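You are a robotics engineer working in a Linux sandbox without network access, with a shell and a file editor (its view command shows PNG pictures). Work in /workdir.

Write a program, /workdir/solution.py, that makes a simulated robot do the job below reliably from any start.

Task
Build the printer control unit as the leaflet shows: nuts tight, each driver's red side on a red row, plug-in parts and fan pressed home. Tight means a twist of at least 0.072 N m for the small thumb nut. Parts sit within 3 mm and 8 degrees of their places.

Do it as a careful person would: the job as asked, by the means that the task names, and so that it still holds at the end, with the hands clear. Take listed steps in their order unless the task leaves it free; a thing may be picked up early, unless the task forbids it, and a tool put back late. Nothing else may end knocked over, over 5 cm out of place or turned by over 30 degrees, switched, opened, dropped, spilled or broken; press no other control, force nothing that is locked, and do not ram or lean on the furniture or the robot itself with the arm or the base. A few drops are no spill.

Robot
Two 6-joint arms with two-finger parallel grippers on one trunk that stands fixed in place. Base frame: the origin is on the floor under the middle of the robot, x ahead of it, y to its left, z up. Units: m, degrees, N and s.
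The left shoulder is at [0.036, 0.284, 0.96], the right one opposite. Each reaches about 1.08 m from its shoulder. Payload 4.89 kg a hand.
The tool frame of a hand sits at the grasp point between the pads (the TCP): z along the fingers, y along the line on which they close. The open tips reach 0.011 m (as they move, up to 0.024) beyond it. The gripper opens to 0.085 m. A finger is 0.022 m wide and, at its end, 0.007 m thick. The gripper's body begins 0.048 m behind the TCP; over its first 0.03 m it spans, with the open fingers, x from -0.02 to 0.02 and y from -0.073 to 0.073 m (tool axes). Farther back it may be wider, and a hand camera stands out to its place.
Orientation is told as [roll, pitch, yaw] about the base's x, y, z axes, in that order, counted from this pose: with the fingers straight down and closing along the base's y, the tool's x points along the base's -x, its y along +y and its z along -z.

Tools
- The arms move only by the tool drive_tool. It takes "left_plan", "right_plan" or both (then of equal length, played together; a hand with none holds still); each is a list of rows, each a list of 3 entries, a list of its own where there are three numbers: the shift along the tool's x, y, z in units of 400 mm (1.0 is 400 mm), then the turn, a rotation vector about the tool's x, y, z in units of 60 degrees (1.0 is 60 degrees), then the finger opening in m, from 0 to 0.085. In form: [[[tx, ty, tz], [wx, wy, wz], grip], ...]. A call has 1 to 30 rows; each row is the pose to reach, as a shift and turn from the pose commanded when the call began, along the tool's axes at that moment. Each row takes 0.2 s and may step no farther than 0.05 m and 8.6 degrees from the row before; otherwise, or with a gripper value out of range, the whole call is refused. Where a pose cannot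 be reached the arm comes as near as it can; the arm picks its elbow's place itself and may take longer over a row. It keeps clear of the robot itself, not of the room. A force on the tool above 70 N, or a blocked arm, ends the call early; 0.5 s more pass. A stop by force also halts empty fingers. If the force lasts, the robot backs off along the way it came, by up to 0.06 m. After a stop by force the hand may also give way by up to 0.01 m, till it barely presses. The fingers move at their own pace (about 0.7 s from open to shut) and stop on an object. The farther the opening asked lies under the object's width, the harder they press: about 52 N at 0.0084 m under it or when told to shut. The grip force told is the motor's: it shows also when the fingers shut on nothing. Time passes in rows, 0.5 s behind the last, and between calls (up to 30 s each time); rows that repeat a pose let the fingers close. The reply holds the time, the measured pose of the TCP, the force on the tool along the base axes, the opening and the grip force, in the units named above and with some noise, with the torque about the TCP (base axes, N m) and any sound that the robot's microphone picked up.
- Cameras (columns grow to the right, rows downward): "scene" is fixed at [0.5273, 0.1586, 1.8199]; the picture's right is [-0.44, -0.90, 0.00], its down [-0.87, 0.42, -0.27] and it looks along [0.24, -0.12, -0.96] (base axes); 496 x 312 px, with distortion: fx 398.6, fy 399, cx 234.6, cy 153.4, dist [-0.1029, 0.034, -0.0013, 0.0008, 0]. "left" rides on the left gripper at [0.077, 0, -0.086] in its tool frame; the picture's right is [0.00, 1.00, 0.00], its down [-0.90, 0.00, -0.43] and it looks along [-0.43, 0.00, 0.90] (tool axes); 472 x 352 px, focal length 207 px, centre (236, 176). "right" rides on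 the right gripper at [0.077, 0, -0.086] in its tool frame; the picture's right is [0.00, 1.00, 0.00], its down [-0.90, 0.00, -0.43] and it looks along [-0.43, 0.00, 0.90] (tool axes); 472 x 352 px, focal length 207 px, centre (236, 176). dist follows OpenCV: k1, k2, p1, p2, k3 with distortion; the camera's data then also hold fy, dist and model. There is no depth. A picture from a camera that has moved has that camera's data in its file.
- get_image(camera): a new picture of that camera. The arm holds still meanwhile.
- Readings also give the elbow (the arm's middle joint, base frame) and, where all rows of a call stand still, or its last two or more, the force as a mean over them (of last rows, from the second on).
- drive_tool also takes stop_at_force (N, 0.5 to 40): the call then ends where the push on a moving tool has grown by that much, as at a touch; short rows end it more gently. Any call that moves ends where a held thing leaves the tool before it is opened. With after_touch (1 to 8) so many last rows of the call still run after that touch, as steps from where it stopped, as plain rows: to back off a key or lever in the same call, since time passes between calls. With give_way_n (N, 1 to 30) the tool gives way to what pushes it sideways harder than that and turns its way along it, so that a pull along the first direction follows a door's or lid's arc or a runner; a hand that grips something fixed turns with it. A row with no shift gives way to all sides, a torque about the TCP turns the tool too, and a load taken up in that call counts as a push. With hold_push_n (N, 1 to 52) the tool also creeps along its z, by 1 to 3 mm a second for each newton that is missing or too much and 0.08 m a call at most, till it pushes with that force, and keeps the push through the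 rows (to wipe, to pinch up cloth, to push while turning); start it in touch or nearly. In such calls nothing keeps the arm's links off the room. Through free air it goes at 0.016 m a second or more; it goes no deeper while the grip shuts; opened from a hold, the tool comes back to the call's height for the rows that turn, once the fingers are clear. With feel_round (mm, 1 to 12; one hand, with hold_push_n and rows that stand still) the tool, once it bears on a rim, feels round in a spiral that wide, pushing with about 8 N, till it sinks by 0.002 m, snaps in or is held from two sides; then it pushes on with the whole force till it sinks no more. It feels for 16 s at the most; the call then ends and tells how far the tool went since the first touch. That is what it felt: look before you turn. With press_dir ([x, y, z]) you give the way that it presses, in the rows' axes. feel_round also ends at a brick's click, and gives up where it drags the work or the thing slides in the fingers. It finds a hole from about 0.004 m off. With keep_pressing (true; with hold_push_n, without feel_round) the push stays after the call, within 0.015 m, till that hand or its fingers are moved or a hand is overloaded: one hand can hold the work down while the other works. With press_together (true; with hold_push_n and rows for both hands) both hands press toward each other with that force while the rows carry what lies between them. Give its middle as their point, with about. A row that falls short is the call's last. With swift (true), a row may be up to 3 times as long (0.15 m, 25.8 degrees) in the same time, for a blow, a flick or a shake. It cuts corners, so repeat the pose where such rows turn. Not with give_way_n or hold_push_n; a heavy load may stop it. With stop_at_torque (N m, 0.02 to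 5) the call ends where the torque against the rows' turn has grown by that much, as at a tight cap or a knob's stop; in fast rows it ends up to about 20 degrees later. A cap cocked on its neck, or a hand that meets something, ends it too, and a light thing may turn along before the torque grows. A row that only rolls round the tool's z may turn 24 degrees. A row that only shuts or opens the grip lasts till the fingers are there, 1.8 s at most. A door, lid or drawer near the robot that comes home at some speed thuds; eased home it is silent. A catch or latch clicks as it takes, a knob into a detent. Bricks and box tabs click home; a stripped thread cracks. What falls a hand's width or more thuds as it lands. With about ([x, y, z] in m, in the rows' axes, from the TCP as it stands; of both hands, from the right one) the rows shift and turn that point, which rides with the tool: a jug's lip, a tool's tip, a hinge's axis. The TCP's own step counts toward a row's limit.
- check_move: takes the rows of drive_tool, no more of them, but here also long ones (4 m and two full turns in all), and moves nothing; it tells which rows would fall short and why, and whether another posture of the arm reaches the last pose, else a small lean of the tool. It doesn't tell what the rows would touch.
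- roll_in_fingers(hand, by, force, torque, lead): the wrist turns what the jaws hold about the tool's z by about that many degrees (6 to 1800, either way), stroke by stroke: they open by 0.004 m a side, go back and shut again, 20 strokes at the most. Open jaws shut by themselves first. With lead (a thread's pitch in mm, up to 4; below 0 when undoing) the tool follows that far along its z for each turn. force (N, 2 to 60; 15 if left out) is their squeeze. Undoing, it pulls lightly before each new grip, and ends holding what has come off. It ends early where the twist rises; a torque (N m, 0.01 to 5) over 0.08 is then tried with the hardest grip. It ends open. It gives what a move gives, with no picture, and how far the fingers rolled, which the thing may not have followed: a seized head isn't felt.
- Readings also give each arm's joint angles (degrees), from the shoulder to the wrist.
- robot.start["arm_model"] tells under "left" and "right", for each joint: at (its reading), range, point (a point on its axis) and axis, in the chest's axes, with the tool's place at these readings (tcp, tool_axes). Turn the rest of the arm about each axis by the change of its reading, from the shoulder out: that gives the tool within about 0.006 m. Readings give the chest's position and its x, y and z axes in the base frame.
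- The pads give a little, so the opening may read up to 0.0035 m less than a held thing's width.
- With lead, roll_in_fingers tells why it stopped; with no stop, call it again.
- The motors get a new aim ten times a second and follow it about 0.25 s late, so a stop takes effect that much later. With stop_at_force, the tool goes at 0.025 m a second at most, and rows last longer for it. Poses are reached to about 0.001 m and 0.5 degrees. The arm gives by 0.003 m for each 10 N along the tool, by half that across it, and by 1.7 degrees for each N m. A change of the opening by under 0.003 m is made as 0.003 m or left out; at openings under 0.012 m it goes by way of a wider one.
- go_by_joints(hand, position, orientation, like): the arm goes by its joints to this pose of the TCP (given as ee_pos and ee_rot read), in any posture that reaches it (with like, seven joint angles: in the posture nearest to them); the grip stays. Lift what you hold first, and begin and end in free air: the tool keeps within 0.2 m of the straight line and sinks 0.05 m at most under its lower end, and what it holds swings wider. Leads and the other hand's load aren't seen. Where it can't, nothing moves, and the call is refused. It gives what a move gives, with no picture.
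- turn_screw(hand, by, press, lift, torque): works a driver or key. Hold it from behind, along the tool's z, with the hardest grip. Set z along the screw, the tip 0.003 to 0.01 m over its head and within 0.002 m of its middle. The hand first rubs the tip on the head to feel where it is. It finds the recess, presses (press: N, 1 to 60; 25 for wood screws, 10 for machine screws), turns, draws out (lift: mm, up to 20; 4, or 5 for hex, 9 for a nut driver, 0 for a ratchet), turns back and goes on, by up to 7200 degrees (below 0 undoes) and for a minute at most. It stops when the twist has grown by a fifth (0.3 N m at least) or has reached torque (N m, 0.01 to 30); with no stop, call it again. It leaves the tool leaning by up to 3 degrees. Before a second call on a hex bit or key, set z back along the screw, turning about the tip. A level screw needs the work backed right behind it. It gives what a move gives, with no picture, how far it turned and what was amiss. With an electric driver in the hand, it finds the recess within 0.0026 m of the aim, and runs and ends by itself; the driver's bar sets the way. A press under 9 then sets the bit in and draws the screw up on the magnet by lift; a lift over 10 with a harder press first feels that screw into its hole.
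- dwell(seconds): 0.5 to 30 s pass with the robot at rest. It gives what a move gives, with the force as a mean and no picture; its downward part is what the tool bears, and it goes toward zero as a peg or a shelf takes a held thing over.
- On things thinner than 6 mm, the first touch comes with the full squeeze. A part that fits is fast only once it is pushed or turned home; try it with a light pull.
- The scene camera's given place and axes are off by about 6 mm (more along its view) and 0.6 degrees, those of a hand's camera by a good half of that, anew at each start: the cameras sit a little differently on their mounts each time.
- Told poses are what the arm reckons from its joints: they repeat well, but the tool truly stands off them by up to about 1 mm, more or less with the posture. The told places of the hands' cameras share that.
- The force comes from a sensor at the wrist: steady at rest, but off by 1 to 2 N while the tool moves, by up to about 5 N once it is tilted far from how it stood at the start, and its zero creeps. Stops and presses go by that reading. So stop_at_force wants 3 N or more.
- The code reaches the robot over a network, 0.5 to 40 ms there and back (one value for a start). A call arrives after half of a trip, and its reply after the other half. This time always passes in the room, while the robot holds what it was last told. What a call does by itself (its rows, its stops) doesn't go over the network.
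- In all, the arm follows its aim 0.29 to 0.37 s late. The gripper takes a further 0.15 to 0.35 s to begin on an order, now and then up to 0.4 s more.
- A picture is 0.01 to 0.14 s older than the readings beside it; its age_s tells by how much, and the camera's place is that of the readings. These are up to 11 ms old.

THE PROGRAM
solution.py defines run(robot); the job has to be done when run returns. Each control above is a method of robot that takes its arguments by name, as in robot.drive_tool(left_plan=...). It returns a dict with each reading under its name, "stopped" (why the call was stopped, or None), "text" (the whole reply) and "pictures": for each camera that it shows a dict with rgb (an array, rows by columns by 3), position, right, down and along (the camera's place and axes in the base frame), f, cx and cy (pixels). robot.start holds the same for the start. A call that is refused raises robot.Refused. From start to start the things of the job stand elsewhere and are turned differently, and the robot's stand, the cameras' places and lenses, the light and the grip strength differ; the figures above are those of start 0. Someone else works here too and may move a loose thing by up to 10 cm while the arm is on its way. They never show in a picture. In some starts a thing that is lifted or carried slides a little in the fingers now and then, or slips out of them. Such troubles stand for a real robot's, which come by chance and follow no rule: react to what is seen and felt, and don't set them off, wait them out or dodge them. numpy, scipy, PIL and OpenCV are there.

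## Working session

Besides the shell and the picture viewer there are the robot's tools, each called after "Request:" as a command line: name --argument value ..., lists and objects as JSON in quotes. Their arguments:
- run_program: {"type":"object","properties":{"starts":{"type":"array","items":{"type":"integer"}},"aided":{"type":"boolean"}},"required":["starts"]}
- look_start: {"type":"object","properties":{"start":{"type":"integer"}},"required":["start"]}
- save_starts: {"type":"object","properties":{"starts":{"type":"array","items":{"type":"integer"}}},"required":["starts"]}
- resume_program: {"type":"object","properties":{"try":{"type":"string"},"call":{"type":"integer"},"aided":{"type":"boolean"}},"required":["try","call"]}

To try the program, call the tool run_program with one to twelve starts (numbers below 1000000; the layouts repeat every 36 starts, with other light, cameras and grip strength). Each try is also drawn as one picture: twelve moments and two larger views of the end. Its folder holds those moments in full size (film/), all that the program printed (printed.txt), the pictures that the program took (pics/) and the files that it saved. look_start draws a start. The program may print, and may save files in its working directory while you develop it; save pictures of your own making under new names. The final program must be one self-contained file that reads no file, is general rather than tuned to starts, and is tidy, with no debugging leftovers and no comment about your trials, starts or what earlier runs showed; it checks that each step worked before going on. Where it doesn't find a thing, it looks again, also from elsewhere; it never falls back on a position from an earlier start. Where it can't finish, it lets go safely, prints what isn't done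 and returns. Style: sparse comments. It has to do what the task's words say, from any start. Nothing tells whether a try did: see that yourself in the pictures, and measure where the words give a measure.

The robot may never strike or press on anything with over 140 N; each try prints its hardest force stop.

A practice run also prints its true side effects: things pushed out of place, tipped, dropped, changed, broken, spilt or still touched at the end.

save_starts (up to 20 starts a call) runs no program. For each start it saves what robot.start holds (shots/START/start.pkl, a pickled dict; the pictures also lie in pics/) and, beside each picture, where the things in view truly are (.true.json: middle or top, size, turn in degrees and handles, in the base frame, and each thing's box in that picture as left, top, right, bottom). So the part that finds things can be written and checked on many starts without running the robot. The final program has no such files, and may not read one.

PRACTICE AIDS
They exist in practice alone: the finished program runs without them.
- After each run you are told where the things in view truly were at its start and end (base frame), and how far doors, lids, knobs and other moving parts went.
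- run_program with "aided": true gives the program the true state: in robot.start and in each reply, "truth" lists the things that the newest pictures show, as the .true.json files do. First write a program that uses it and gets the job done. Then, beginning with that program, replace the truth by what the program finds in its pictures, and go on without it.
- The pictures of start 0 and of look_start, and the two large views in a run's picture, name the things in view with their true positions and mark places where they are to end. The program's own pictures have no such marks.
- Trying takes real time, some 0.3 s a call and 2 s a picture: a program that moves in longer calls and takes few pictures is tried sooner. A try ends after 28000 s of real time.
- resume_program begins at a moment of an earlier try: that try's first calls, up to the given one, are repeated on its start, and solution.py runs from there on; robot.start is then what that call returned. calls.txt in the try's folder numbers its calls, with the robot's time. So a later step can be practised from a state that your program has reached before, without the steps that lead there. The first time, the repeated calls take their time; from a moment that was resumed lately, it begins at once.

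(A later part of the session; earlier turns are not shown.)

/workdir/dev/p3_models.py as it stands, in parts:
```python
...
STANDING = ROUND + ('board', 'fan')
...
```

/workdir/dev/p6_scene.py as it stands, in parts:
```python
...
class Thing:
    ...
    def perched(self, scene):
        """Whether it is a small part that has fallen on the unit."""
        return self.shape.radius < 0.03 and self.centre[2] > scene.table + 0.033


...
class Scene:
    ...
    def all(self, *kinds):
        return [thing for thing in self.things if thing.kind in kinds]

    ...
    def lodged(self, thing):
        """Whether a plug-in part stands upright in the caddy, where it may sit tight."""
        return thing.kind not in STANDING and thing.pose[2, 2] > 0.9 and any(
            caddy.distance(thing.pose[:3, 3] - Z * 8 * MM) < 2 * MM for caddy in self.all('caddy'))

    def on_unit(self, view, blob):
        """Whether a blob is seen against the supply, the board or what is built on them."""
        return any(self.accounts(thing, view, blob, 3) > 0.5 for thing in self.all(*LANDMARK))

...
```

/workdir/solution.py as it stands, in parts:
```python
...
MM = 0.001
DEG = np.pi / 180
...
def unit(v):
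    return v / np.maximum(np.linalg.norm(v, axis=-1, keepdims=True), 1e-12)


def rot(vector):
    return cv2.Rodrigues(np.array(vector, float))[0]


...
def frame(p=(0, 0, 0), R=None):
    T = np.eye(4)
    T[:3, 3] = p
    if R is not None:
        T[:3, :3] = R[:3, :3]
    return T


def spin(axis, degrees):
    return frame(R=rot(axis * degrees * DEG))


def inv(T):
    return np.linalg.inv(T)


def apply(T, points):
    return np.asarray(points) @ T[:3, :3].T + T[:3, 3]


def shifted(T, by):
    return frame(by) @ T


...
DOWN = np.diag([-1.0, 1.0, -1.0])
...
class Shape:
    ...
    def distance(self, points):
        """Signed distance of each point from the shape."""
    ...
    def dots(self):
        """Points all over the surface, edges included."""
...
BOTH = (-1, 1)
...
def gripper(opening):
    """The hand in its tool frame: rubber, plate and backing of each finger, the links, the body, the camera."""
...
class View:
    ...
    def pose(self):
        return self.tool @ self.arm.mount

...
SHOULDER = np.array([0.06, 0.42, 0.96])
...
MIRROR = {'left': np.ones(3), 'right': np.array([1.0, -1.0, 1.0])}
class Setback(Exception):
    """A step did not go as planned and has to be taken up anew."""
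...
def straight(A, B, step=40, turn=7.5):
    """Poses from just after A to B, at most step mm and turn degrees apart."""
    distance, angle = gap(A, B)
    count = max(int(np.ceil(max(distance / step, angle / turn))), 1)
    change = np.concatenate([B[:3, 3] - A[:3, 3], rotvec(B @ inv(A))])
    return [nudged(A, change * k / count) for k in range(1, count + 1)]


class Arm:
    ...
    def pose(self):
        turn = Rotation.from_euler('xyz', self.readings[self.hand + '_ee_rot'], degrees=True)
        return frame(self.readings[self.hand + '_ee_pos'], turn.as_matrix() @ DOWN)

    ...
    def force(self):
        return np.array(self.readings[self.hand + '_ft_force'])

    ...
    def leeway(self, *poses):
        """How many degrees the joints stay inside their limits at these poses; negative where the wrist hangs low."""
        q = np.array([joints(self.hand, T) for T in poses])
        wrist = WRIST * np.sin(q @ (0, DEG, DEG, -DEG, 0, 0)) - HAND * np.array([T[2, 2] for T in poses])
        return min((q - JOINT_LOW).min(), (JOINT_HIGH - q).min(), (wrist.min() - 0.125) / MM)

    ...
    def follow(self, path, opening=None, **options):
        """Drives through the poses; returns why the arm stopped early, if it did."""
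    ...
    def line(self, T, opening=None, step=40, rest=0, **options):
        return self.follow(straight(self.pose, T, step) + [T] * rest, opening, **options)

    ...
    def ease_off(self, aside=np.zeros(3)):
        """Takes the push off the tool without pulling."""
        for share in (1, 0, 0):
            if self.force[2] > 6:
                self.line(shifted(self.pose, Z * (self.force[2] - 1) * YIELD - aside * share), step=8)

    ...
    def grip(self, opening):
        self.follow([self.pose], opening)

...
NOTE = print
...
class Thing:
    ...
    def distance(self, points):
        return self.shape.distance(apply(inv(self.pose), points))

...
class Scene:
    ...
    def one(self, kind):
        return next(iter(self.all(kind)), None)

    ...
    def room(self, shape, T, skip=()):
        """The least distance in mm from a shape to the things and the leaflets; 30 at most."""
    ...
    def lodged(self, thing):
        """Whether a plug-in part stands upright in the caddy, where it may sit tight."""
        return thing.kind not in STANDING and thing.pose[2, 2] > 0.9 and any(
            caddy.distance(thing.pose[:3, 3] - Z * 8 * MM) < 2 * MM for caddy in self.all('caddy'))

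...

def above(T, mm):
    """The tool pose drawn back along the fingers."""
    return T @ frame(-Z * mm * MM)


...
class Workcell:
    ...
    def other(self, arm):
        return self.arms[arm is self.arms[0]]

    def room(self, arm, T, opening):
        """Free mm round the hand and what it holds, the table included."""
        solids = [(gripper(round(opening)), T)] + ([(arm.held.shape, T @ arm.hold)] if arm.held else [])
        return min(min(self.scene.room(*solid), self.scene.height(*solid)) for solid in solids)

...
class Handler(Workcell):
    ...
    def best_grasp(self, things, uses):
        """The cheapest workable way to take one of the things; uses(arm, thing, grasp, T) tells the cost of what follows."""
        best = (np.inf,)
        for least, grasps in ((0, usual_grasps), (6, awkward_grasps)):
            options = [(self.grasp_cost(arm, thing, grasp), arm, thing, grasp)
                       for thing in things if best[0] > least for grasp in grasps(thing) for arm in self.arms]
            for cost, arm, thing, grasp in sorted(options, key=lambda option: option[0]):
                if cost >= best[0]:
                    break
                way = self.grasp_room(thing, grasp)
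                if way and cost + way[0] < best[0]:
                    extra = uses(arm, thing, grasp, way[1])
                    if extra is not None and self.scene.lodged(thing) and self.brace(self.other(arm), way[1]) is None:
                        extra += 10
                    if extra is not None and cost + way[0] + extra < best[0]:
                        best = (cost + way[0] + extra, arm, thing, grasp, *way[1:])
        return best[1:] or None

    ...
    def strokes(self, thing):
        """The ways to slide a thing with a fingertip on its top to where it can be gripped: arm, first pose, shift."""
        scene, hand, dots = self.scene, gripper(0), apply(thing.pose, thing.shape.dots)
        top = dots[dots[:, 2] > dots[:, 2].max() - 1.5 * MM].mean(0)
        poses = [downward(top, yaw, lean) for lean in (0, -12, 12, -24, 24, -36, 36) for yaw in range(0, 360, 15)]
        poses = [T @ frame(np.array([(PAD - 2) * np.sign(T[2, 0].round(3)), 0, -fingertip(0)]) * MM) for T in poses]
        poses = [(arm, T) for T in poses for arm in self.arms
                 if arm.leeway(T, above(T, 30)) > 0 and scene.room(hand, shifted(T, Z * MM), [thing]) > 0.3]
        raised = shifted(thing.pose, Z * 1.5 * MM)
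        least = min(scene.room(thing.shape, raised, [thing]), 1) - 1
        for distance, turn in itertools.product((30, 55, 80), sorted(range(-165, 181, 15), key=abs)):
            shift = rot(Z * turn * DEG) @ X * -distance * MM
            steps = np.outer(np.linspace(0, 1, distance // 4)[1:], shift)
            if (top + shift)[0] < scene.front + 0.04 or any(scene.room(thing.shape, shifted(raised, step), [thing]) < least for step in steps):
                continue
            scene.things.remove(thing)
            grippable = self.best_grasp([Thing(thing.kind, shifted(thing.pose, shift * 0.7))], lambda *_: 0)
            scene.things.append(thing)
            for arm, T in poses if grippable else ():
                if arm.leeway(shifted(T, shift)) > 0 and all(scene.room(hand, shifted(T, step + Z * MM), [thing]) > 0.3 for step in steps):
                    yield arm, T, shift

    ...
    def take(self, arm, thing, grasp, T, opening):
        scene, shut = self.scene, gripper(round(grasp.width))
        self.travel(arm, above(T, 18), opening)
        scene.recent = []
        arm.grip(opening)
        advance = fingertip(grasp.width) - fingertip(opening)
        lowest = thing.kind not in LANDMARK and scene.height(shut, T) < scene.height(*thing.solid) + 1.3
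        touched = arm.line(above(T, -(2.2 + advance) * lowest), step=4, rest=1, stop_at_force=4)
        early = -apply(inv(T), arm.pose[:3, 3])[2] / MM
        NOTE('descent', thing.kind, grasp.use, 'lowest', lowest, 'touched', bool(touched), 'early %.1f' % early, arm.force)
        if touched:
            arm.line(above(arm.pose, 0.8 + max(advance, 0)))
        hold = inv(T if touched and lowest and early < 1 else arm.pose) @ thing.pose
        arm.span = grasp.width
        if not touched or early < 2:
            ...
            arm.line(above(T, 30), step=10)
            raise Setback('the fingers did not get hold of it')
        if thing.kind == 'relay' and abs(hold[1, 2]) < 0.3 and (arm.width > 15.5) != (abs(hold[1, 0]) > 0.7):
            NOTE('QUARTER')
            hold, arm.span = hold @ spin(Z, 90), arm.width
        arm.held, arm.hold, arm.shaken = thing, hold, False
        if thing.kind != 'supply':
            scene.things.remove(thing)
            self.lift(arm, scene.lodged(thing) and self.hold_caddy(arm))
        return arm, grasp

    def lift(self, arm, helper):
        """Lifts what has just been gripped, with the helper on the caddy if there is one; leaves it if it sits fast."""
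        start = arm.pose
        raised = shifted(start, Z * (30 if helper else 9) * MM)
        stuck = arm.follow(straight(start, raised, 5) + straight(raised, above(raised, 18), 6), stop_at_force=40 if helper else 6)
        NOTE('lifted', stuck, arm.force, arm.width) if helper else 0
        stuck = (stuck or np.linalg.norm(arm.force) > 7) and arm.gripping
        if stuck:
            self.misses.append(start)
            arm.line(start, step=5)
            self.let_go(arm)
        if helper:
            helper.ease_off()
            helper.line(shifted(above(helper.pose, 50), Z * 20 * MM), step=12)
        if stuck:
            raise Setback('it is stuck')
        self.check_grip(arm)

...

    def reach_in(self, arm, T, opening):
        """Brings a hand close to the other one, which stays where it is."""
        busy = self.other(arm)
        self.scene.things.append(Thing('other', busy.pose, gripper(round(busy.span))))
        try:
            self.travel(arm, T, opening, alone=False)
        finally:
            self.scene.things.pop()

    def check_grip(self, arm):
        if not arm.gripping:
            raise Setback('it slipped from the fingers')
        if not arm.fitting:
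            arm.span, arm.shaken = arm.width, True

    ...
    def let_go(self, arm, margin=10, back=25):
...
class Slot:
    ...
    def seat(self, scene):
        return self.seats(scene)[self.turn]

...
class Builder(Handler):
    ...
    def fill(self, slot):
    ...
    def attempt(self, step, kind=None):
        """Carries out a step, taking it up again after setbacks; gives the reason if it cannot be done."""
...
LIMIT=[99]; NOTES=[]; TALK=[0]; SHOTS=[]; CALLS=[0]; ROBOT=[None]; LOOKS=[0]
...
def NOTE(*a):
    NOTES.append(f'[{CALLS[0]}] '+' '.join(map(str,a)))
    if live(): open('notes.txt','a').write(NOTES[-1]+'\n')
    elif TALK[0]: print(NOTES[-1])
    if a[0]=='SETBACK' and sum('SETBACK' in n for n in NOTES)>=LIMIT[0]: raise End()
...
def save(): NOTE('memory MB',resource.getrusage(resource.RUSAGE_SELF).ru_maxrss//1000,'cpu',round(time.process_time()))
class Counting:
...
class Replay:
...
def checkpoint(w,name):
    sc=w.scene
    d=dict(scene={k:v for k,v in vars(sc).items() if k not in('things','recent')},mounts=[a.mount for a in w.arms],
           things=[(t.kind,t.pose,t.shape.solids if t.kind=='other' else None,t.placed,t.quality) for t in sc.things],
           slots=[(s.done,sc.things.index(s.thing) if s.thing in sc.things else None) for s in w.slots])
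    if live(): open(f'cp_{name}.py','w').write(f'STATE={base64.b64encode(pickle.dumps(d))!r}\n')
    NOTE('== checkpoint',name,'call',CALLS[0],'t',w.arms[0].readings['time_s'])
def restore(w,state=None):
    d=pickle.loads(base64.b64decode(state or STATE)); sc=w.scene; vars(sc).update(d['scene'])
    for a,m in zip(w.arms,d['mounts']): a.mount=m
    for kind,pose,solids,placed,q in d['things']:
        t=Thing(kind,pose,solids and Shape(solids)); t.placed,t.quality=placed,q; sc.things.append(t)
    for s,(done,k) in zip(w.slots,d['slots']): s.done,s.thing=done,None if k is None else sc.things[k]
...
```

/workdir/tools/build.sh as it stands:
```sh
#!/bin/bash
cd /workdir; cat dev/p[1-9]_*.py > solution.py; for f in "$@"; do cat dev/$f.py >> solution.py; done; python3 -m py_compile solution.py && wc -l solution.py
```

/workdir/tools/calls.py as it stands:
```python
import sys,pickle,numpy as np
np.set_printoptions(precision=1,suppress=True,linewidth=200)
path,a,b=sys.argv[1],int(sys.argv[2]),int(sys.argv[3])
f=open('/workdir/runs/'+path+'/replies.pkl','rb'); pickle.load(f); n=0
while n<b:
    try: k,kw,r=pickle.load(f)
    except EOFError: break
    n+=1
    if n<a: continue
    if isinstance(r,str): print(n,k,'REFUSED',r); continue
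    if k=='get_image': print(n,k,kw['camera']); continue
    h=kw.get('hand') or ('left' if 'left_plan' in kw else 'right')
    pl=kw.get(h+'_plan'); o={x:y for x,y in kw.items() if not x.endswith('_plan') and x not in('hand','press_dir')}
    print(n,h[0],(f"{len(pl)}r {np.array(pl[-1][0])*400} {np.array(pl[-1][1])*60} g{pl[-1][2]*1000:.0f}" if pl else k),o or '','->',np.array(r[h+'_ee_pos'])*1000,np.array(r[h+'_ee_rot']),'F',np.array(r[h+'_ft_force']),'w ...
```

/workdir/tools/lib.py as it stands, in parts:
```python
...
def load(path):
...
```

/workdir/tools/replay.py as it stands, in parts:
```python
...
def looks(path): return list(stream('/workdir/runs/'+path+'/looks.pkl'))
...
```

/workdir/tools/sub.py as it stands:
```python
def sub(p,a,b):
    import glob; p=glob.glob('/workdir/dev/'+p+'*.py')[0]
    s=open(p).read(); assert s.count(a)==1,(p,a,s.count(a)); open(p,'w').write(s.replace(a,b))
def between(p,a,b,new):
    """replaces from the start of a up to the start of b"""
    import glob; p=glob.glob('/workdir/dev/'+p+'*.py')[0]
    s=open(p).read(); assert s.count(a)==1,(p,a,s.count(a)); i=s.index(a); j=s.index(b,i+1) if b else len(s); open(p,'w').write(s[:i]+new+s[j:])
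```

```bash
cd /workdir && python3 - <<'E'
exec(open('tools/sub.py').read())
between('p8','    def lift(self, arm, helper):','    def reach_in(','''    def lift(self, arm, lodged, unloaded):
        """Lifts what has just been gripped, rocking it out if it stands in the caddy; leaves it if it sits fast."""
        start, path = arm.pose, [arm.pose]
        helper = lodged and self.hold_caddy(arm)
        for T in rocking(start @ arm.hold) if helper else [shifted(start @ arm.hold, Z * 9 * MM)]:
            path += straight(path[-1], T @ inv(arm.hold), 5, 6)
        stuck = arm.follow(path[1:] + straight(path[-1], above(path[-1], 4 if lodged else 18), 6), stop_at_force=20 if helper else 6)
        if lodged and not stuck:
            arm.follow([arm.pose] * 4)
            stuck = unloaded[2] - arm.force[2] > (3 if helper else 0.9)
        NOTE('lifted', stuck, unloaded, arm.force, arm.width) if lodged else 0
        stuck = (stuck or np.linalg.norm(arm.force) > 7) and arm.gripping
        if stuck:
            self.misses.append(start)
            arm.line(start, step=3, stop_at_force=8)
            self.let_go(arm)
        if helper:
            helper.ease_off()
            helper.line(shifted(above(helper.pose, 50), Z * 20 * MM), step=12)
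        if stuck:
            raise Setback('it is stuck')
        self.check_grip(arm)

    def brace(self, helper, tool, part):
        """A pose in which a hand's fingertips hold the caddy down while the other, at tool, rocks a part out; or None."""
        scene, caddy, hand = self.scene, self.scene.one('caddy'), gripper(0)
        busy = [Thing('other', T @ inv(part) @ tool, gripper(20)) for T in rocking(part)[-3:]]
        points = np.array(list(itertools.product(range(-65, 66, 13), (-3, 2), [5]))) * MM
        half, pull = caddy.shape.half[0, :2], apply(inv(caddy.pose), part[:3, 3])[:2]
        leverage = np.min([(half + side * points[:, :2]) / np.maximum(half + side * pull, MM) for side in BOTH], (0, 2))
        for point in apply(caddy.pose, points[np.argsort(-leverage)[:np.sum(leverage > 0.35)]]):
            outward = unit((point - SHOULDER * MIRROR[helper.hand]) * (1, 1, 0))
            for lean, swing, yaw in itertools.product((15, 25, 35), (0, -40, 40, -80, 80, -120, 120), range(0, 360, 45)):
                T = frame(point, rot(np.cross(rot(Z * swing * DEG) @ outward, Z) * lean * DEG) @ rot(Z * yaw * DEG) @ DOWN)
                T = shifted(T, point - apply(T, hand.corners)[apply(T, hand.corners)[:, 2].argmin()])
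                apart = min((above(T, 240) - above(other.pose, 240))[1, 3] * MIRROR[helper.hand][1] for other in busy)
                if (apart > 0.16 and helper.leeway(T, above(T, 50)) > 2 and scene.room(hand, shifted(T, Z * 2 * MM)) > 1
                        and min(other.distance(apply(T, hand.dots[::5])).min() for other in busy) > 10 * MM):
                    return T
        return None

    def hold_caddy(self, arm):
        """Has the other hand hold the caddy down while this one pulls a part out of it; gives that hand, or None."""
        helper = self.other(arm)
        T = self.brace(helper, arm.pose, arm.pose @ arm.hold)
        NOTE('brace', T is not None and T[:3, 3])
        if T is None:
            return None
        self.reach_in(helper, above(shifted(T, Z * 12 * MM), 35), 0)
        helper.line(shifted(T, Z * 12 * MM), step=12, stop_at_force=6)
        helper.line(shifted(T, -Z * 4 * MM), step=4, stop_at_force=4)
        helper.follow([helper.pose] * 6, hold_push_n=25, press_dir=(-helper.pose[2, :3]).tolist(), keep_pressing=True)
        return helper

''')
sub('p8',"self.brace(self.other(arm), way[1]) is None","self.brace(self.other(arm), way[1], thing.pose) is None")
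sub('p8',"""        arm.grip(opening)
        advance""","""        arm.grip(opening)
        unloaded = arm.force
        advance""")
sub('p8',"self.lift(arm, scene.lodged(thing) and self.hold_caddy(arm))","self.lift(arm, scene.lodged(thing), unloaded)")
sub('p7',"def above(T, mm):",'''def rocking(part):
    """The poses by which a part is walked up out of a tight seat."""
    return [shifted(part @ spin(X, 7 * (-1) ** k * (k < 13)), Z * k * MM) for k in range(1, 14)]


def above(T, mm):''')
sub('p8',"""        top = dots[dots[:, 2] > dots[:, 2].max() - 1.5 * MM].mean(0)
""","""        top = dots[dots[:, 2] > dots[:, 2].max() - 1.5 * MM]
        top = top[top[:, 0] <= np.median(top[:, 0])].mean(0)
""")
sub('p8',"""        raised = shifted(thing.pose, Z * 1.5 * MM)
""","""        poses.sort(key=lambda option: -min(scene.room(hand, shifted(option[1], Z * MM), [thing]), 5))
        raised = shifted(thing.pose, Z * 1.5 * MM)
""")
E
cat dev/g4.py; cat > dev/g9.py <<'E'
SLOTS=(13,14); LIMIT[0]=5
def run(robot):
    w=Builder(Counting(robot)); WORLD.append(w); restore(w)
    try:
        for i in SLOTS:
            NOTE('=== slot',i); r=w.attempt(lambda:w.fill(w.slots[i]),w.slots[i].kind); checkpoint(w,str(i))
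    except End: pass
    except Exception: traceback.print_exc(limit=-2)
    finally: save(); print(sum('SETBACK' in n for n in NOTES),'setbacks; done',sum(s.done for s in w.slots))
E
cp runs/023_start18/cp_4.py dev/cp.py; grep "checkpoint 4" runs/023_start18/notes.txt; tools/build.sh debug cp g9
cat > /tmp/t.py <<'E'
import time
exec(open('/workdir/solution.py').read())
r=Replay('/workdir/runs/023_start18'); 
for k in range(105): e=next(r.it)
r.start={**r.start,**e[2]}
w=Builder(Counting(r)); restore(w); sc=w.scene
f=sc.one('red fuse'); t=time.time()
p=w.best_grasp([f],lambda *a:0); print(time.time()-t,p and (p[0].hand,p[2].use,p[2].width,p[3][:3,2]))
T=w.brace(w.other(p[0]),p[3],f.pose); print(T, T is not None and apply(inv(sc.one('caddy').pose),T[:3,3]))
b=sc.one('blue fuse'); print(sc.back,b.pose)
t=time.time(); s=next(w.strokes(b),None); print(time.time()-t, s and (s[0].hand,s[1],s[2],sc.room(gripper(0),s[1],[b])))
E
python3 /tmp/t.py
```

```text
def state(w,arm,home,tag): NOTE('  ',tag,'rise %.1f'%w.rise(arm,home),'F',arm.force.round(1),'T',arm.readings[arm.hand+'_wrist_torque'],'w %.1f'%arm.width,'lateral',((arm.pose[:3,3]-home[:3,3])[:2]/MM).round(2),'roll',arm.readings[arm.hand+'_joint angles'][6],'t',arm.readings['time_s'])
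def run(robot):
    robot=Counting(robot); w=Builder(robot); restore(w)
    try:
        for i,slot in enumerate(w.slots[5:7]):
            arm=w.fetch(slot); home=w.aim(arm,slot); top=shifted(home,Z*(slot.entry+1.5)*MM)
            for off in ([(0,0),(0.7,0),(-0.7,0),(0,0.7),(0,-0.7),(1.5,0),(0,1.5),(0,0)] if i==0 else [(1.5,0)]):
                arm.line(shifted(top,np.array([*off,0])*MM),step=5,rest=1)
                arm.line(shifted(arm.pose,-Z*8*MM),step=2,stop_at_force=5); state(w,arm,home,f'touch {off}')
            if i==1:
                arm.follow([arm.pose]*3,hold_push_n=8,feel_round=2); state(w,arm,home,'felt')
            arm.look()
            for k in range(3):
                r=arm.call('roll_in_fingers',hand=arm.hand,by=[720,1800,1800][k],force=15,torque=0.12,lead=0.7); state(w,arm,home,'rolled'); arm.opening=arm.width
                arm.look()
            t=w.let_go(arm,8,30); t.placed=True; t.pose=slot.seats(w.scene)[0]; arm.look()
    except Exception: traceback.print_exc()
    finally: save()
[105] == checkpoint 4 call 105 t 207.7
2382 solution.py
6.423201084136963 ('right', 'move', 5.2, array([-0.0023,  0.4068, -0.9135]))
[[ 0.0438  0.9697  0.2404  0.8631]
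 [ 0.9366  0.0438 -0.3476  0.1979]
 [-0.3476  0.2404 -0.9063  0.7639]
 [ 0.      0.      0.      1.    ]] [ 0.0018 -0.0028  0.0318]
0.9800000000000004 [[ 0.0152  0.8477 -0.5303  0.9594]
 [-0.0324  0.5305  0.8471  0.0107]
 [ 0.9994  0.0043  0.0356  0.7315]
 [ 0.      0.      0.      1.    ]]
0.6317160129547119 ('left', array([[-0.9135,  0.    ,  0.4067,  0.9495],
       [ 0.    ,  1.    ,  0.    ,  0.0147],
       [-0.4067,  0.    , -0.9135,  0.7595],
       [ 0.    ,  0.    ,  0.    ,  1.    ]]), array([-0.03, -0.  , -0.  ]), 10.817043809063565)
```

```bash
cd /workdir && python3 tools/calls.py 022_start18 538 557 | cut -c1-190; python3 - <<'E'
import pickle,cv2,numpy as np
def stream(path):
    with open(path,'rb') as f:
        while True:
            try: yield pickle.load(f)
            except Exception: return
L=[p for p in stream('runs/022_start18/looks.pkl') if 537<=p['call']<=560]
print([p['call'] for p in L])
im=np.hstack([cv2.resize(p['rgb'],None,fx=1.5,fy=1.5,interpolation=cv2.INTER_CUBIC) for p in L[:2]])
cv2.imwrite('v/a.png',im[...,::-1])
E
```

```text
538 l 18r [-111.8  156.4   14.2] [-31.6  -0.6  71.2] g85  -> [921.4  29.6 801.1] [  24.9   16.6 -146.3] F [ 1.4 -0.9  0.3] w85.1 t 1736.9  
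539 get_image left
540 l 30r [-0.4  3.5 30.7] [  17.8   14.1 -133.1] g0  -> [936.3  19.9 776. ] [  0.2 -12.1 -15. ] F [ 0.2 -1.3  0. ] w0.0 t 1744.3  
541 l 1r [0.1 0.2 0.3] [0.2 0.1 0. ] g0  -> [936.2  19.9 775.8] [  0.2 -12.2 -15. ] F [-0.4 -1.1 -0.1] w0.0 t 1745.2  
542 l 9r [ 0.7  0.2 23. ] [0.2 0.2 0. ] g0 {'stop_at_force': 3} -> [940.   19.6 759.7] [ -0.2 -11.9 -14.9] F [-0.5 -1.1  1.5] w0.0 t 1747.4 stopped in row 8 (left ha 
543 l 4r [ -0.  -0. -25.] [0. 0. 0.] g0  -> [934.4  20.8 783.2] [ -0.2 -11.8 -14.9] F [-0.2 -1.  -0.6] w0.0 t 1748.9  
544 l 22r [ 391.8  318.3 -233. ] [ -1.7  11.7 -14.9] g0  -> [600.5 441.1 929.6] [ 0.  -0.2  0.1] F [-0.5 -1.2  0. ] w0.0 t 1754.1  
545 r 30r [-279.8  379.4   58.1] [  23.5  -23.8 -128. ] g85  -> [880.6 -59.4 870.2] [-24.8   8.6 129.3] F [0.4 0.  0.4] w84.8 t 1760.8  
546 r 8r [-27.  -31.9  86.8] [  4.4  -0.1 -18.3] g85  -> [920.8  -4.7 801.9] [-25.5  16.2 146.1] F [0.2 0.3 1.2] w84.8 t 1763.1  
547 get_image right
548 r 30r [  11.1  364.3 -294.9] [-26.4  17.8 123.4] g85  -> [ 650.5 -372.5  909.1] [-2.2 -4.3 23.3] F [0.7 0.6 0.6] w84.8 t 1770.6  
549 r 8r [ 71.3 -43.  -24.7] [-1.3  4.7 23.2] g85  -> [ 600.2 -441.   930.6] [ 0.2 -0.1  0.2] F [0.9 0.9 0.4] w84.8 t 1772.9  
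550 l 23r [-335.1 -421.6  155.2] [  1.6 -11.7  15. ] g0  -> [935.   18.8 775.3] [ -0.3 -11.8 -15.1] F [-0.4 -1.   0.2] w0.0 t 1778.2  
551 l 9r [-1.1  1.8 23. ] [-0.3 -0.2 -0.1] g0 {'stop_at_force': 3} -> [939.6  18.8 759.7] [  0.1 -12.1 -15.2] F [-0.1 -0.9  1. ] w0.0 t 1780.4 stopped in row 9 (left ha 
552 l 4r [  0.   0. -25.] [ 0. -0. -0.] g0  -> [934.8  19.9 783.5] [  0.1 -12.1 -15.2] F [ 0.2 -0.6 -0.3] w0.0 t 1781.9  
553 l 9r [-9.1  0.8  0.2] [  2.8  -2.4 -15.5] g85  -> [943.5  18.7 786.1] [ -6.4 -13.6   0.7] F [-0.2 -0.9 -0.3] w85.1 t 1785.3  
554 get_image left
555 l 7r [17.3 -2.6 11.5] [ -6.2 -10.4   1.2] g0  -> [929.3  14.6 770.5] [  0.1 -23.8   0. ] F [ 0.8 -1.4 -0.2] w0.0 t 1788.1  
556 l 9r [ 0.8  0.  22.1] [ 0.1 -0.2 -0. ] g0 {'stop_at_force': 3} -> [935.4  14.4 757.5] [  0.  -24.3   0. ] F [ 1.3 -1.5  0.1] w0.0 t 1790.1 stopped in row 8 (left ha 
557 l 4r [  0.   0. -25.] [0. 0. 0.] g0  -> [924.7  14.7 780.2] [  0.  -24.3   0. ] F [ 0.7 -1.  -0.6] w0.0 t 1791.6  
[539, 547, 554, 560]
```

View /workdir/v/a.png

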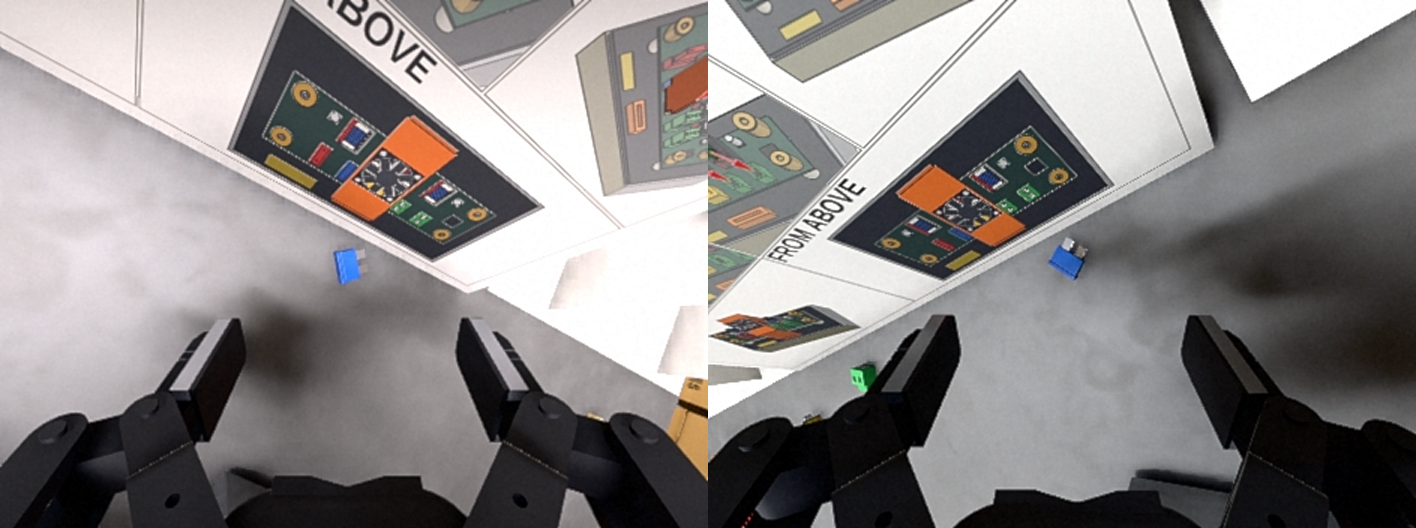

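Request:
resume_program --try "023_start18" --call 105 --aided true

```text
start 18: the program ran to its end; ended at 643 s after 190 calls; force stops 2, the hardest at 70 N; side effects: cu fuse red is still touched; picture: runs/024_start18/film.png
truly, at the start (base frame, m): power supply middle [0.743, -0.055, 0.758], turned -106.0 degrees; printer mainboard middle [0.893, -0.343, 0.747], turned -97.0 degrees; nylon standoff middle [0.942, 0.162, 0.736], turned -53.0 degrees; nylon standoff middle [0.75, 0.285, 0.736], turned 100.0 degrees; nylon standoff middle [0.89, -0.006, 0.736], turned 86.0 degrees; nylon standoff middle [0.725, 0.246, 0.736], turned -172.0 degrees; small thumb nut middle [0.934, -0.073, 0.736], turned -65.0 degrees; small thumb nut middle [0.953, -0.117, 0.736], turned 126.0 degrees; small thumb nut middle [0.914, -0.115, 0.736], turned -150.0 degrees; small thumb nut middle [0.731, -0.43, 0.736], turned 32.0 degrees; stepper driver middle [0.751, 0.129, 0.737], turned -34.0 degrees; stepper driver middle [0.763, 0.229, 0.737], turned -129.0 degrees; stepper driver middle [0.719, 0.177, 0.737], turned 152.0 degrees; stepper driver middle [0.718, 0.357, 0.737], turned -162.0 degrees; red fuse middle [0.846, 0.156, 0.747], turned 2.0 degrees; blue fuse middle [0.956, 0.014, 0.732], turned -53.0 degrees
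truly, at the end (base frame, m): power supply middle [0.742, -0.056, 0.758], turned -106.0 degrees; printer mainboard middle [0.742, -0.056, 0.783], turned -106.0 degrees; nylon standoff middle [0.703, -0.127, 0.772], turned -77.0 degrees; nylon standoff middle [0.745, 0.025, 0.772], turned 90.0 degrees; nylon standoff middle [0.739, -0.137, 0.772], turned 85.0 degrees; small thumb nut middle [0.943, -0.075, 0.736], turned -54.0 degrees; small thumb nut middle [0.953, -0.117, 0.736], turned 126.0 degrees; small thumb nut middle [0.915, -0.116, 0.736], turned -149.0 degrees; small thumb nut middle [0.731, -0.43, 0.736], turned 32.0 degrees; stepper driver middle [0.751, 0.129, 0.737], turned -34.0 degrees; stepper driver middle [0.763, 0.229, 0.737], turned -129.0 degrees; stepper driver middle [0.719, 0.177, 0.737], turned 152.0 degrees; stepper driver middle [0.718, 0.357, 0.737], turned -162.0 degrees; red fuse middle [0.916, 0.008, 0.751], turned 175.0 degrees; blue fuse middle [0.959, 0.013, 0.732], turned -51.0 degrees; yellow relay middle [0.913, 0.353, 0.737], turned -57.0 degrees
5 setbacks; done 5
```

```bash
cd /workdir; cut -c1-170 runs/024_start18/notes.txt | grep -v -E "\] \('locate" | head -70
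```

```text
[0] === slot 13
[6] descent red fuse set lowest False touched False early 0.6 [-0.6  0.3  0.6]
[7] grip width 5.1 of 5.2
[10] hold red fuse 1 q 0.35 0.35 6 moved [-0.12 -0.   -0.03] [-0.1 -0.1  0. ] w 5.1
[17] touch red fuse -2.2 rise 9.5 [ 0.2 -0.4]
[22] touch red fuse 0.0 rise 8.0 [0.  0.2]
[23]    | drive_tool stopped in row 3 (left hand): it sank and bears again, or is held from two sides ['the left tool went since the first touch: [-0.004, 0.0012, -0.0048
[23]   felt: rise 3.0
[24]    press 25 [-5.   1.8 23.4] 0 826.6
[25]    press 50 [-4.5  1.6 47.2] 0 826.2
[26]    press 52 [-2.1  0.9 50. ] 0 825.7
[27]   pushed: rise 2.0 [ 0.9 -0.8  5.6]
[30]    caught [-2.   1.8 -0.8] 5.7
[33] hold red fuse 4 q 0.35 0.35 5 moved [-0.75 -0.01 -0.2 ] [ 0.6 -0.6 -0. ] w 5.1
[39] touch red fuse 2.2 rise 7.5 [-0.3  0.2]
[44] touch red fuse 0.0 rise 6.7 [ 1.  -0.1]
[45]    | drive_tool  ['the left tool went since the first touch: [-0.0005, 0.0011, -0.0031]']
[46]   felt: rise 3.7
[47]    press 25 [-3.3  1.2 22.1] 0 827.0
[48]    press 50 [-1.3  1.4 47.2] 0 826.5
[49]    press 52 [-2.   1.3 49.7] 0 826.4
[51]   pushed: rise 2.5 [ 0.1 -1.5  2.5]
[54]    caught [-1.   1.  -1.3] 2.8
[57] hold red fuse 7 q 0.35 0.35 4 moved [-0.41 -0.   -0.11] [ 0.3 -0.3 -0. ] w 5.1
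[64] touch red fuse 2.2 rise 6.9 [-0.3  0.7]
[69] touch red fuse 0.0 rise 7.1 [ 0.9 -0.4]
[70]    | drive_tool stopped in row 3 (left hand): it sank and bears again, or is held from two sides ['the left tool went since the first touch: [-0.0172, 0.0035, -0.011
[70]   felt: rise -4.5
[71]    press 25 [-7.2  2.4 23. ] 0 819.0
[72]    press 50 [-15.1   5.7  51.2] 0 818.6
[73]    press 52 [-9.1  2.8 50.1] 0 817.9
[75]   pushed: rise -4.0 [-1.9  0.2  0.4]
[78]    caught [-0.8  0.3 -0.9] -0.2
[79] SETBACK red fuse Setback('it does not go in') insert
[93] descent red fuse move lowest True touched True early 10.1 [ 0.3 -0.7  0.4]
[94] grip width 32.8 of 19.2
[96] SETBACK red fuse Setback('the fingers did not get hold of it') take
[98] gone red fuse
[109] gone red fuse
[125] gone red fuse
[137] gone red fuse
[150] descent red fuse move lowest True touched True early 19.7 [0.7 0.1 1.4]
[151] grip width 33.6 of 19.2
[153] SETBACK red fuse Setback('the fingers did not get hold of it') take
[159] descent red fuse move lowest True touched True early 18.0 [ 0.7 -0.2  1.4]
[160] grip width 33.3 of 19.3
[162] SETBACK red fuse Setback('the fingers did not get hold of it') take
[169] gone red fuse
[187] descent red fuse move lowest True touched True early 18.5 [-0.9 -0.2  2.4]
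[188] grip width 36.8 of 21.4
[190] SETBACK red fuse Setback('the fingers did not get hold of it') take
[190] memory MB 230 cpu 485
```

```bash
cd /workdir && python3 tools/calls.py 024_start18 1 24 | cut -c1-170; python3 - <<'E'
import pickle,cv2,numpy as np
def stream(path):
    with open(path,'rb') as f:
        while True:
            try: yield pickle.load(f)
            except Exception: return
L=[p for p in stream('runs/024_start18/looks.pkl')][:6]
print([p['call'] for p in L])
for p in L[:3]: print([ (t['name'],t['centre'],t['tilt']) for t in p['truth'] if 'red' in t['name']],[np.round(t[1][:3,3],4) for t in p['things'] if t[0] in('red fuse','caddy')])
im=np.vstack([np.hstack([p['rgb'] for p in L[k:k+3]]) for k in (0,3)])
cv2.imwrite('v/a.png',im[...,::-1])
E
```

```text
1 r 19r [ 410.8   33.3 -119.6] [-0.1 -0.5 74.2] g62  -> [ 600.9 -439.8  929.8] [0.  0.3 0.1] F [0.4 0.7 0.1] w62.1 t 242.2  
2 l 17r [-244.6 -286.3  118.8] [-1.6  0.6 88.4] g85  -> [845.7 154.2 812. ] [  0.3   1.3 -88.2] F [-0.8 -0.4  0.3] w85.1 t 247.1  
3 get_image left
4 l 6r [-4.1  1.4 25.5] [ 1.2 -2.2  3.1] g19  -> [847.6 150.7 786.1] [ -0.7  -0.9 -91.5] F [-0.3 -0.5  0.5] w18.9 t 250.7  
5 l 1r [0. 0. 0.] [-0.  0.  0.] g19  -> [847.6 150.7 786.1] [ -0.7  -0.9 -91.5] F [-0.3  0.   0.7] w18.9 t 251.6  
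6 l 6r [ 0.  -0.3 17.7] [ 0.2 -0.  -0.3] g19 {'stop_at_force': 4} -> [847.4 150.7 769. ] [ -0.7  -0.8 -91. ] F [-0.6  0.3  0.6] w18.9 t 253.4  
7 l 1r [0. 0. 0.] [ 0. -0.  0.] g0  -> [847.4 150.7 769.2] [ -0.7  -0.8 -91. ] F [-0.7  0.   1.2] w5.1 t 254.9  
8 l 5r [ -0.1  -0.1 -27. ] [ 0. -0.  0.] g0 {'stop_at_force': 6} -> [847.4 150.6 795.7] [ -0.8  -0.9 -91. ] F [-0.1 -0.1 -1.5] w5.1 t 256.8  
9 l 19r [ 24.8 -91.8  -5.5] [ -1.4   0.5 -75.4] g0  -> [756.1 177.5 802.3] [  0.2   0.4 -15.8] F [ 0.   0.  -1.6] w5.1 t 261.3  
10 get_image left
11 l 17r [ -34.9 -176.6  -35.2] [ 0.1 -0.2 -0.2] g0  -> [742.   -1.9 836.3] [ -0.1  -0.1 -15.8] F [-0.2  0.  -1.1] w5.1 t 265.5  
12 get_image left
13 l 3r [-0.7 -0.5  6.2] [-0.2  0.3 -0.2] g0  -> [742.4  -2.1 830.3] [  0.1   0.2 -15.3] F [-0.8 -0.3 -0.2] w5.1 t 267.3  
14 get_image left
15 l 1r [-0.1 -2.3 -0.1] [-0.  -0.   0.2] g0  -> [741.9  -4.6 830.6] [  0.6   0.3 -15.8] F [-0.8  0.3 -0.2] w5.1 t 268.5  
16 l 1r [0.1 0.2 0.2] [ 0.5 -0.1 -0.3] g0  -> [741.7  -4.7 830.7] [  0.1   0.  -15.4] F [-0.9  0.4  0.2] w5.1 t 269.4  
17 l 7r [-0.1  0.3 11.1] [-0.   0.2  0.1] g0 {'stop_at_force': 5} -> [741.6  -4.7 830.6] [  0.1   0.  -15.4] F [-0.9  0.1  1.7] w5.1 t 270.5 stopped in row 3 (left ha 
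18 l 2r [-0.  0. -4.] [ 0. -0.  0.] g0  -> [741.5  -4.4 834.6] [  0.2  -0.1 -15.4] F [-0.1  0.1 -1.2] w5.1 t 271.6  
19 l 1r [-0.3  2.3  1. ] [0.1 0.3 0.1] g0  -> [742.3  -2.9 833.3] [  0.1   0.6 -15.4] F [-0.5  0.2 -1.2] w5.1 t 272.5  
20 l 1r [ 0.   0.7 -0.3] [-0.  -0.4  0.1] g0  -> [742.8  -1.9 833.5] [  0.1  -0.1 -15.8] F [-0.1 -0.1 -1.3] w5.1 t 273.4  
21 l 1r [ 0.2 -0.4 -0.1] [-0.   0.3 -0.3] g0  -> [742.6  -2.2 833.8] [  0.3   0.2 -15.8] F [-0.1  0.3 -1.3] w5.1 t 274.3  
22 l 7r [ 0.1 -0.2 11. ] [ 0.2 -0.  -0.3] g0 {'stop_at_force': 5} -> [742.5  -2.1 832.3] [  0.1   0.2 -15.5] F [-0.9  0.1  0.5] w5.1 t 275.7 stopped in row 4 (left ha 
23 l 3r [0. 0. 0.] [ 0.  0. -0.] g0 {'hold_push_n': 25, 'feel_round': 2} -> [738.5  -0.9 827.2] [ -0.4   4.7 -15.3] F [-0.8 -0.3  2.2] w5.1 t 282.2 stopped in row 3 (left
24 l 8r [ 0.1 -0.1  0. ] [-0. -0. -0.] g0 {'hold_push_n': 25} -> [738.7  -1.3 826.6] [ -0.5   4.8 -15.4] F [-5.   1.8 23.4] w5.1 t 284.5  
[3, 10, 12, 14, 33, 35]
[('red fuse', [0.846, 0.156, 0.747], 0)] [array([0.866 , 0.1998, 0.7322]), array([0.8463, 0.1558, 0.7458])]
[('red fuse', [0.751, 0.179, 0.781], 0)] [array([0.866 , 0.1998, 0.7322])]
[('red fuse', [0.737, 0.0, 0.815], 1)] [array([0.866 , 0.1998, 0.7322])]
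```

View /workdir/v/a.png

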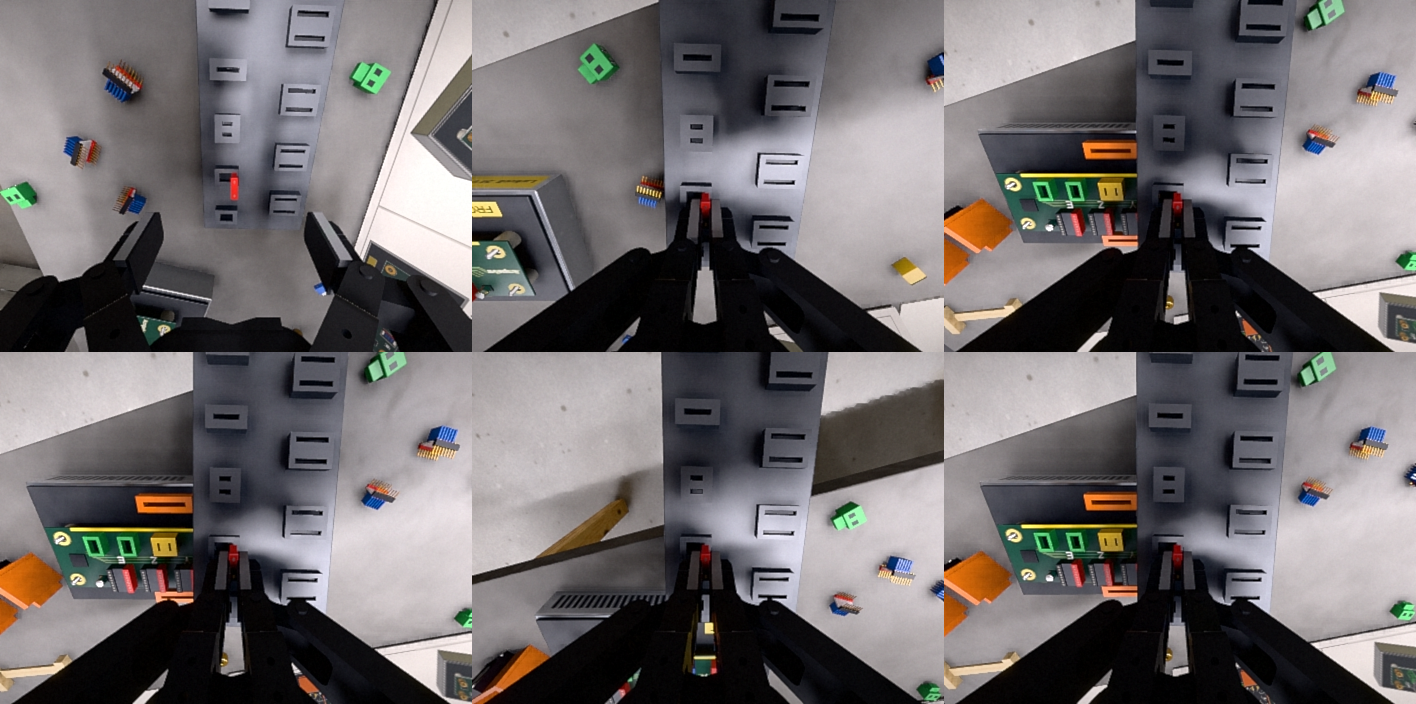

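```bash
cd /workdir && grep -h -i "side eff" runs/023_start18/printed.txt runs/023_start18/calls.txt | cut -c1-300; python3 - <<'E'
exec(open('tools/sub.py').read())
between('p6','        return thing.kind not in STANDING and thing.pose[2, 2] > 0.9 and any(','    def on_unit','''        return thing.kind not in STANDING and thing.pose[2, 2] > 0.8 and not thing.perched(self) and any(
            caddy.distance(thing.centre * (1, 1, 0) + Z * self.table) < 4 * MM for caddy in self.all('caddy'))

''')
sub('p8',"""        if lodged and not stuck:
            arm.follow([arm.pose] * 4)
            stuck = unloaded[2] - arm.force[2] > (3 if helper else 0.9)
""","""        if not stuck and arm.held.shape.radius < 0.03 and (lodged or unloaded[2] - arm.force[2] > 1.3):
            arm.follow([arm.pose] * 4)
            stuck = unloaded[2] - arm.force[2] > (3 if helper else 1.3)
""")
sub('p8',"NOTE('lifted', stuck, unloaded, arm.force, arm.width) if lodged else 0","NOTE('lifted', stuck, unloaded, arm.force, arm.width) if lodged or stuck else 0")
E
tools/build.sh debug cp g9
python3 - <<'E'
import pickle,glob,numpy as np
def stream(path):
    with open(path,'rb') as f:
        while True:
            try: yield pickle.load(f)
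            except Exception: return
# weight change on lifting in earlier runs
D=[]
for run in ['022_start4','022_start30','022_start23','023_start4','023_start30']:
    R=list(stream(f'/workdir/runs/{run}/replies.pkl'))[1:]
    for i,(k,kw,r) in enumerate(R):
        if k=='drive_tool' and kw.get('stop_at_force')==6 and not isinstance(r,str):
            h='left' if 'left_plan' in kw else 'right'; P=kw[h+'_plan']
            if P[-1][2]==0 and P[-1][0][2]<-0.05:
                j=max(j for j in range(i-6,i) if R[j][0]=='drive_tool' and R[j][1].get('stop_at_force')==4)-1
                D.append(round(R[j][2][h+'_ft_force'][2]-r[h+'_ft_force'][2],1))
print(sorted(D))
E
```

```text
2382 solution.py
[-0.6, -0.6, -0.2, -0.2, -0.1, -0.1, -0.1, -0.1, -0.1, -0.1, -0.1, 0.0, 0.0, 0.0, 0.0, 0.1, 0.2, 0.2, 0.2, 0.2, 0.2, 0.2, 0.2, 0.2, 0.2, 0.2, 0.3, 0.3, 0.3, 0.3, 0.3, 0.3, 0.3, 0.4, 0.4, 0.4, 0.4, 0.4, 0.4, 0.4, 0.4, 0.5, 0.5, 0.5, 0.5, 0.5, 0.5, 0.5, 0.5, 0.5, 0.6, 0.6, 0.6, 0.6, 0.6, 0.6, 0.6, 0.6, 0.6, 0.6, 0.6, 0.6, 0.6, 0.6, 0.6, 0.6, 0.6, 0.6, 0.7, 0.7, 0.7, 0.7, 0.7, 0.7, 0.7, 0.7, 0.7, 0.7, 0.7, 0.7, 0.7, 0.8, 0.8, 0.8, 0.8, 0.8, 0.8, 0.8, 0.8, 0.8, 0.9, 0.9, 0.9, 0.9, 0.9, 0.9, 0.9, 0.9, 1.0, 1.0, 1.0, 1.0, 1.0, 1.1, 1.1, 1.2, 1.2, 1.2, 1.2, 1.3, 1.3, 1.4, 1.5, 1.6, 1.8, 1.9]
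```

Request:
resume_program --try "023_start18" --call 105 --aided true

```text
start 18: the program ran to its end; ended at 704 s after 94 calls; force stops 1, the hardest at 70 N; side effects: none; picture: runs/025_start18/film.png
truly, at the start (base frame, m): power supply middle [0.743, -0.055, 0.758], turned -106.0 degrees; printer mainboard middle [0.893, -0.343, 0.747], turned -97.0 degrees; nylon standoff middle [0.942, 0.162, 0.736], turned -53.0 degrees; nylon standoff middle [0.75, 0.285, 0.736], turned 100.0 degrees; nylon standoff middle [0.89, -0.006, 0.736], turned 86.0 degrees; nylon standoff middle [0.725, 0.246, 0.736], turned -172.0 degrees; small thumb nut middle [0.934, -0.073, 0.736], turned -65.0 degrees; small thumb nut middle [0.953, -0.117, 0.736], turned 126.0 degrees; small thumb nut middle [0.914, -0.115, 0.736], turned -150.0 degrees; small thumb nut middle [0.731, -0.43, 0.736], turned 32.0 degrees; stepper driver middle [0.751, 0.129, 0.737], turned -34.0 degrees; stepper driver middle [0.763, 0.229, 0.737], turned -129.0 degrees; stepper driver middle [0.719, 0.177, 0.737], turned 152.0 degrees; stepper driver middle [0.718, 0.357, 0.737], turned -162.0 degrees; red fuse middle [0.846, 0.156, 0.747], turned 2.0 degrees; blue fuse middle [0.956, 0.014, 0.732], turned -53.0 degrees
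truly, at the end (base frame, m): power supply middle [0.742, -0.055, 0.758], turned -106.0 degrees; printer mainboard middle [0.743, -0.055, 0.783], turned -106.0 degrees; nylon standoff middle [0.703, -0.126, 0.772], turned -77.0 degrees; nylon standoff middle [0.745, 0.027, 0.772], turned 90.0 degrees; nylon standoff middle [0.739, -0.136, 0.772], turned 85.0 degrees; nylon standoff middle [0.782, 0.016, 0.772], turned 177.0 degrees; small thumb nut middle [0.934, -0.073, 0.736], turned -65.0 degrees; small thumb nut middle [0.953, -0.117, 0.736], turned 126.0 degrees; small thumb nut middle [0.914, -0.115, 0.736], turned -150.0 degrees; small thumb nut middle [0.731, -0.43, 0.736], turned 32.0 degrees; stepper driver middle [0.751, 0.129, 0.737], turned -34.0 degrees; stepper driver middle [0.763, 0.229, 0.737], turned -129.0 degrees; stepper driver middle [0.719, 0.177, 0.737], turned 152.0 degrees; stepper driver middle [0.718, 0.357, 0.737], turned -162.0 degrees; red fuse middle [0.856, 0.156, 0.737], turned -11.0 degrees; yellow relay middle [0.913, 0.353, 0.737], turned -57.0 degrees
5 setbacks; done 5
```

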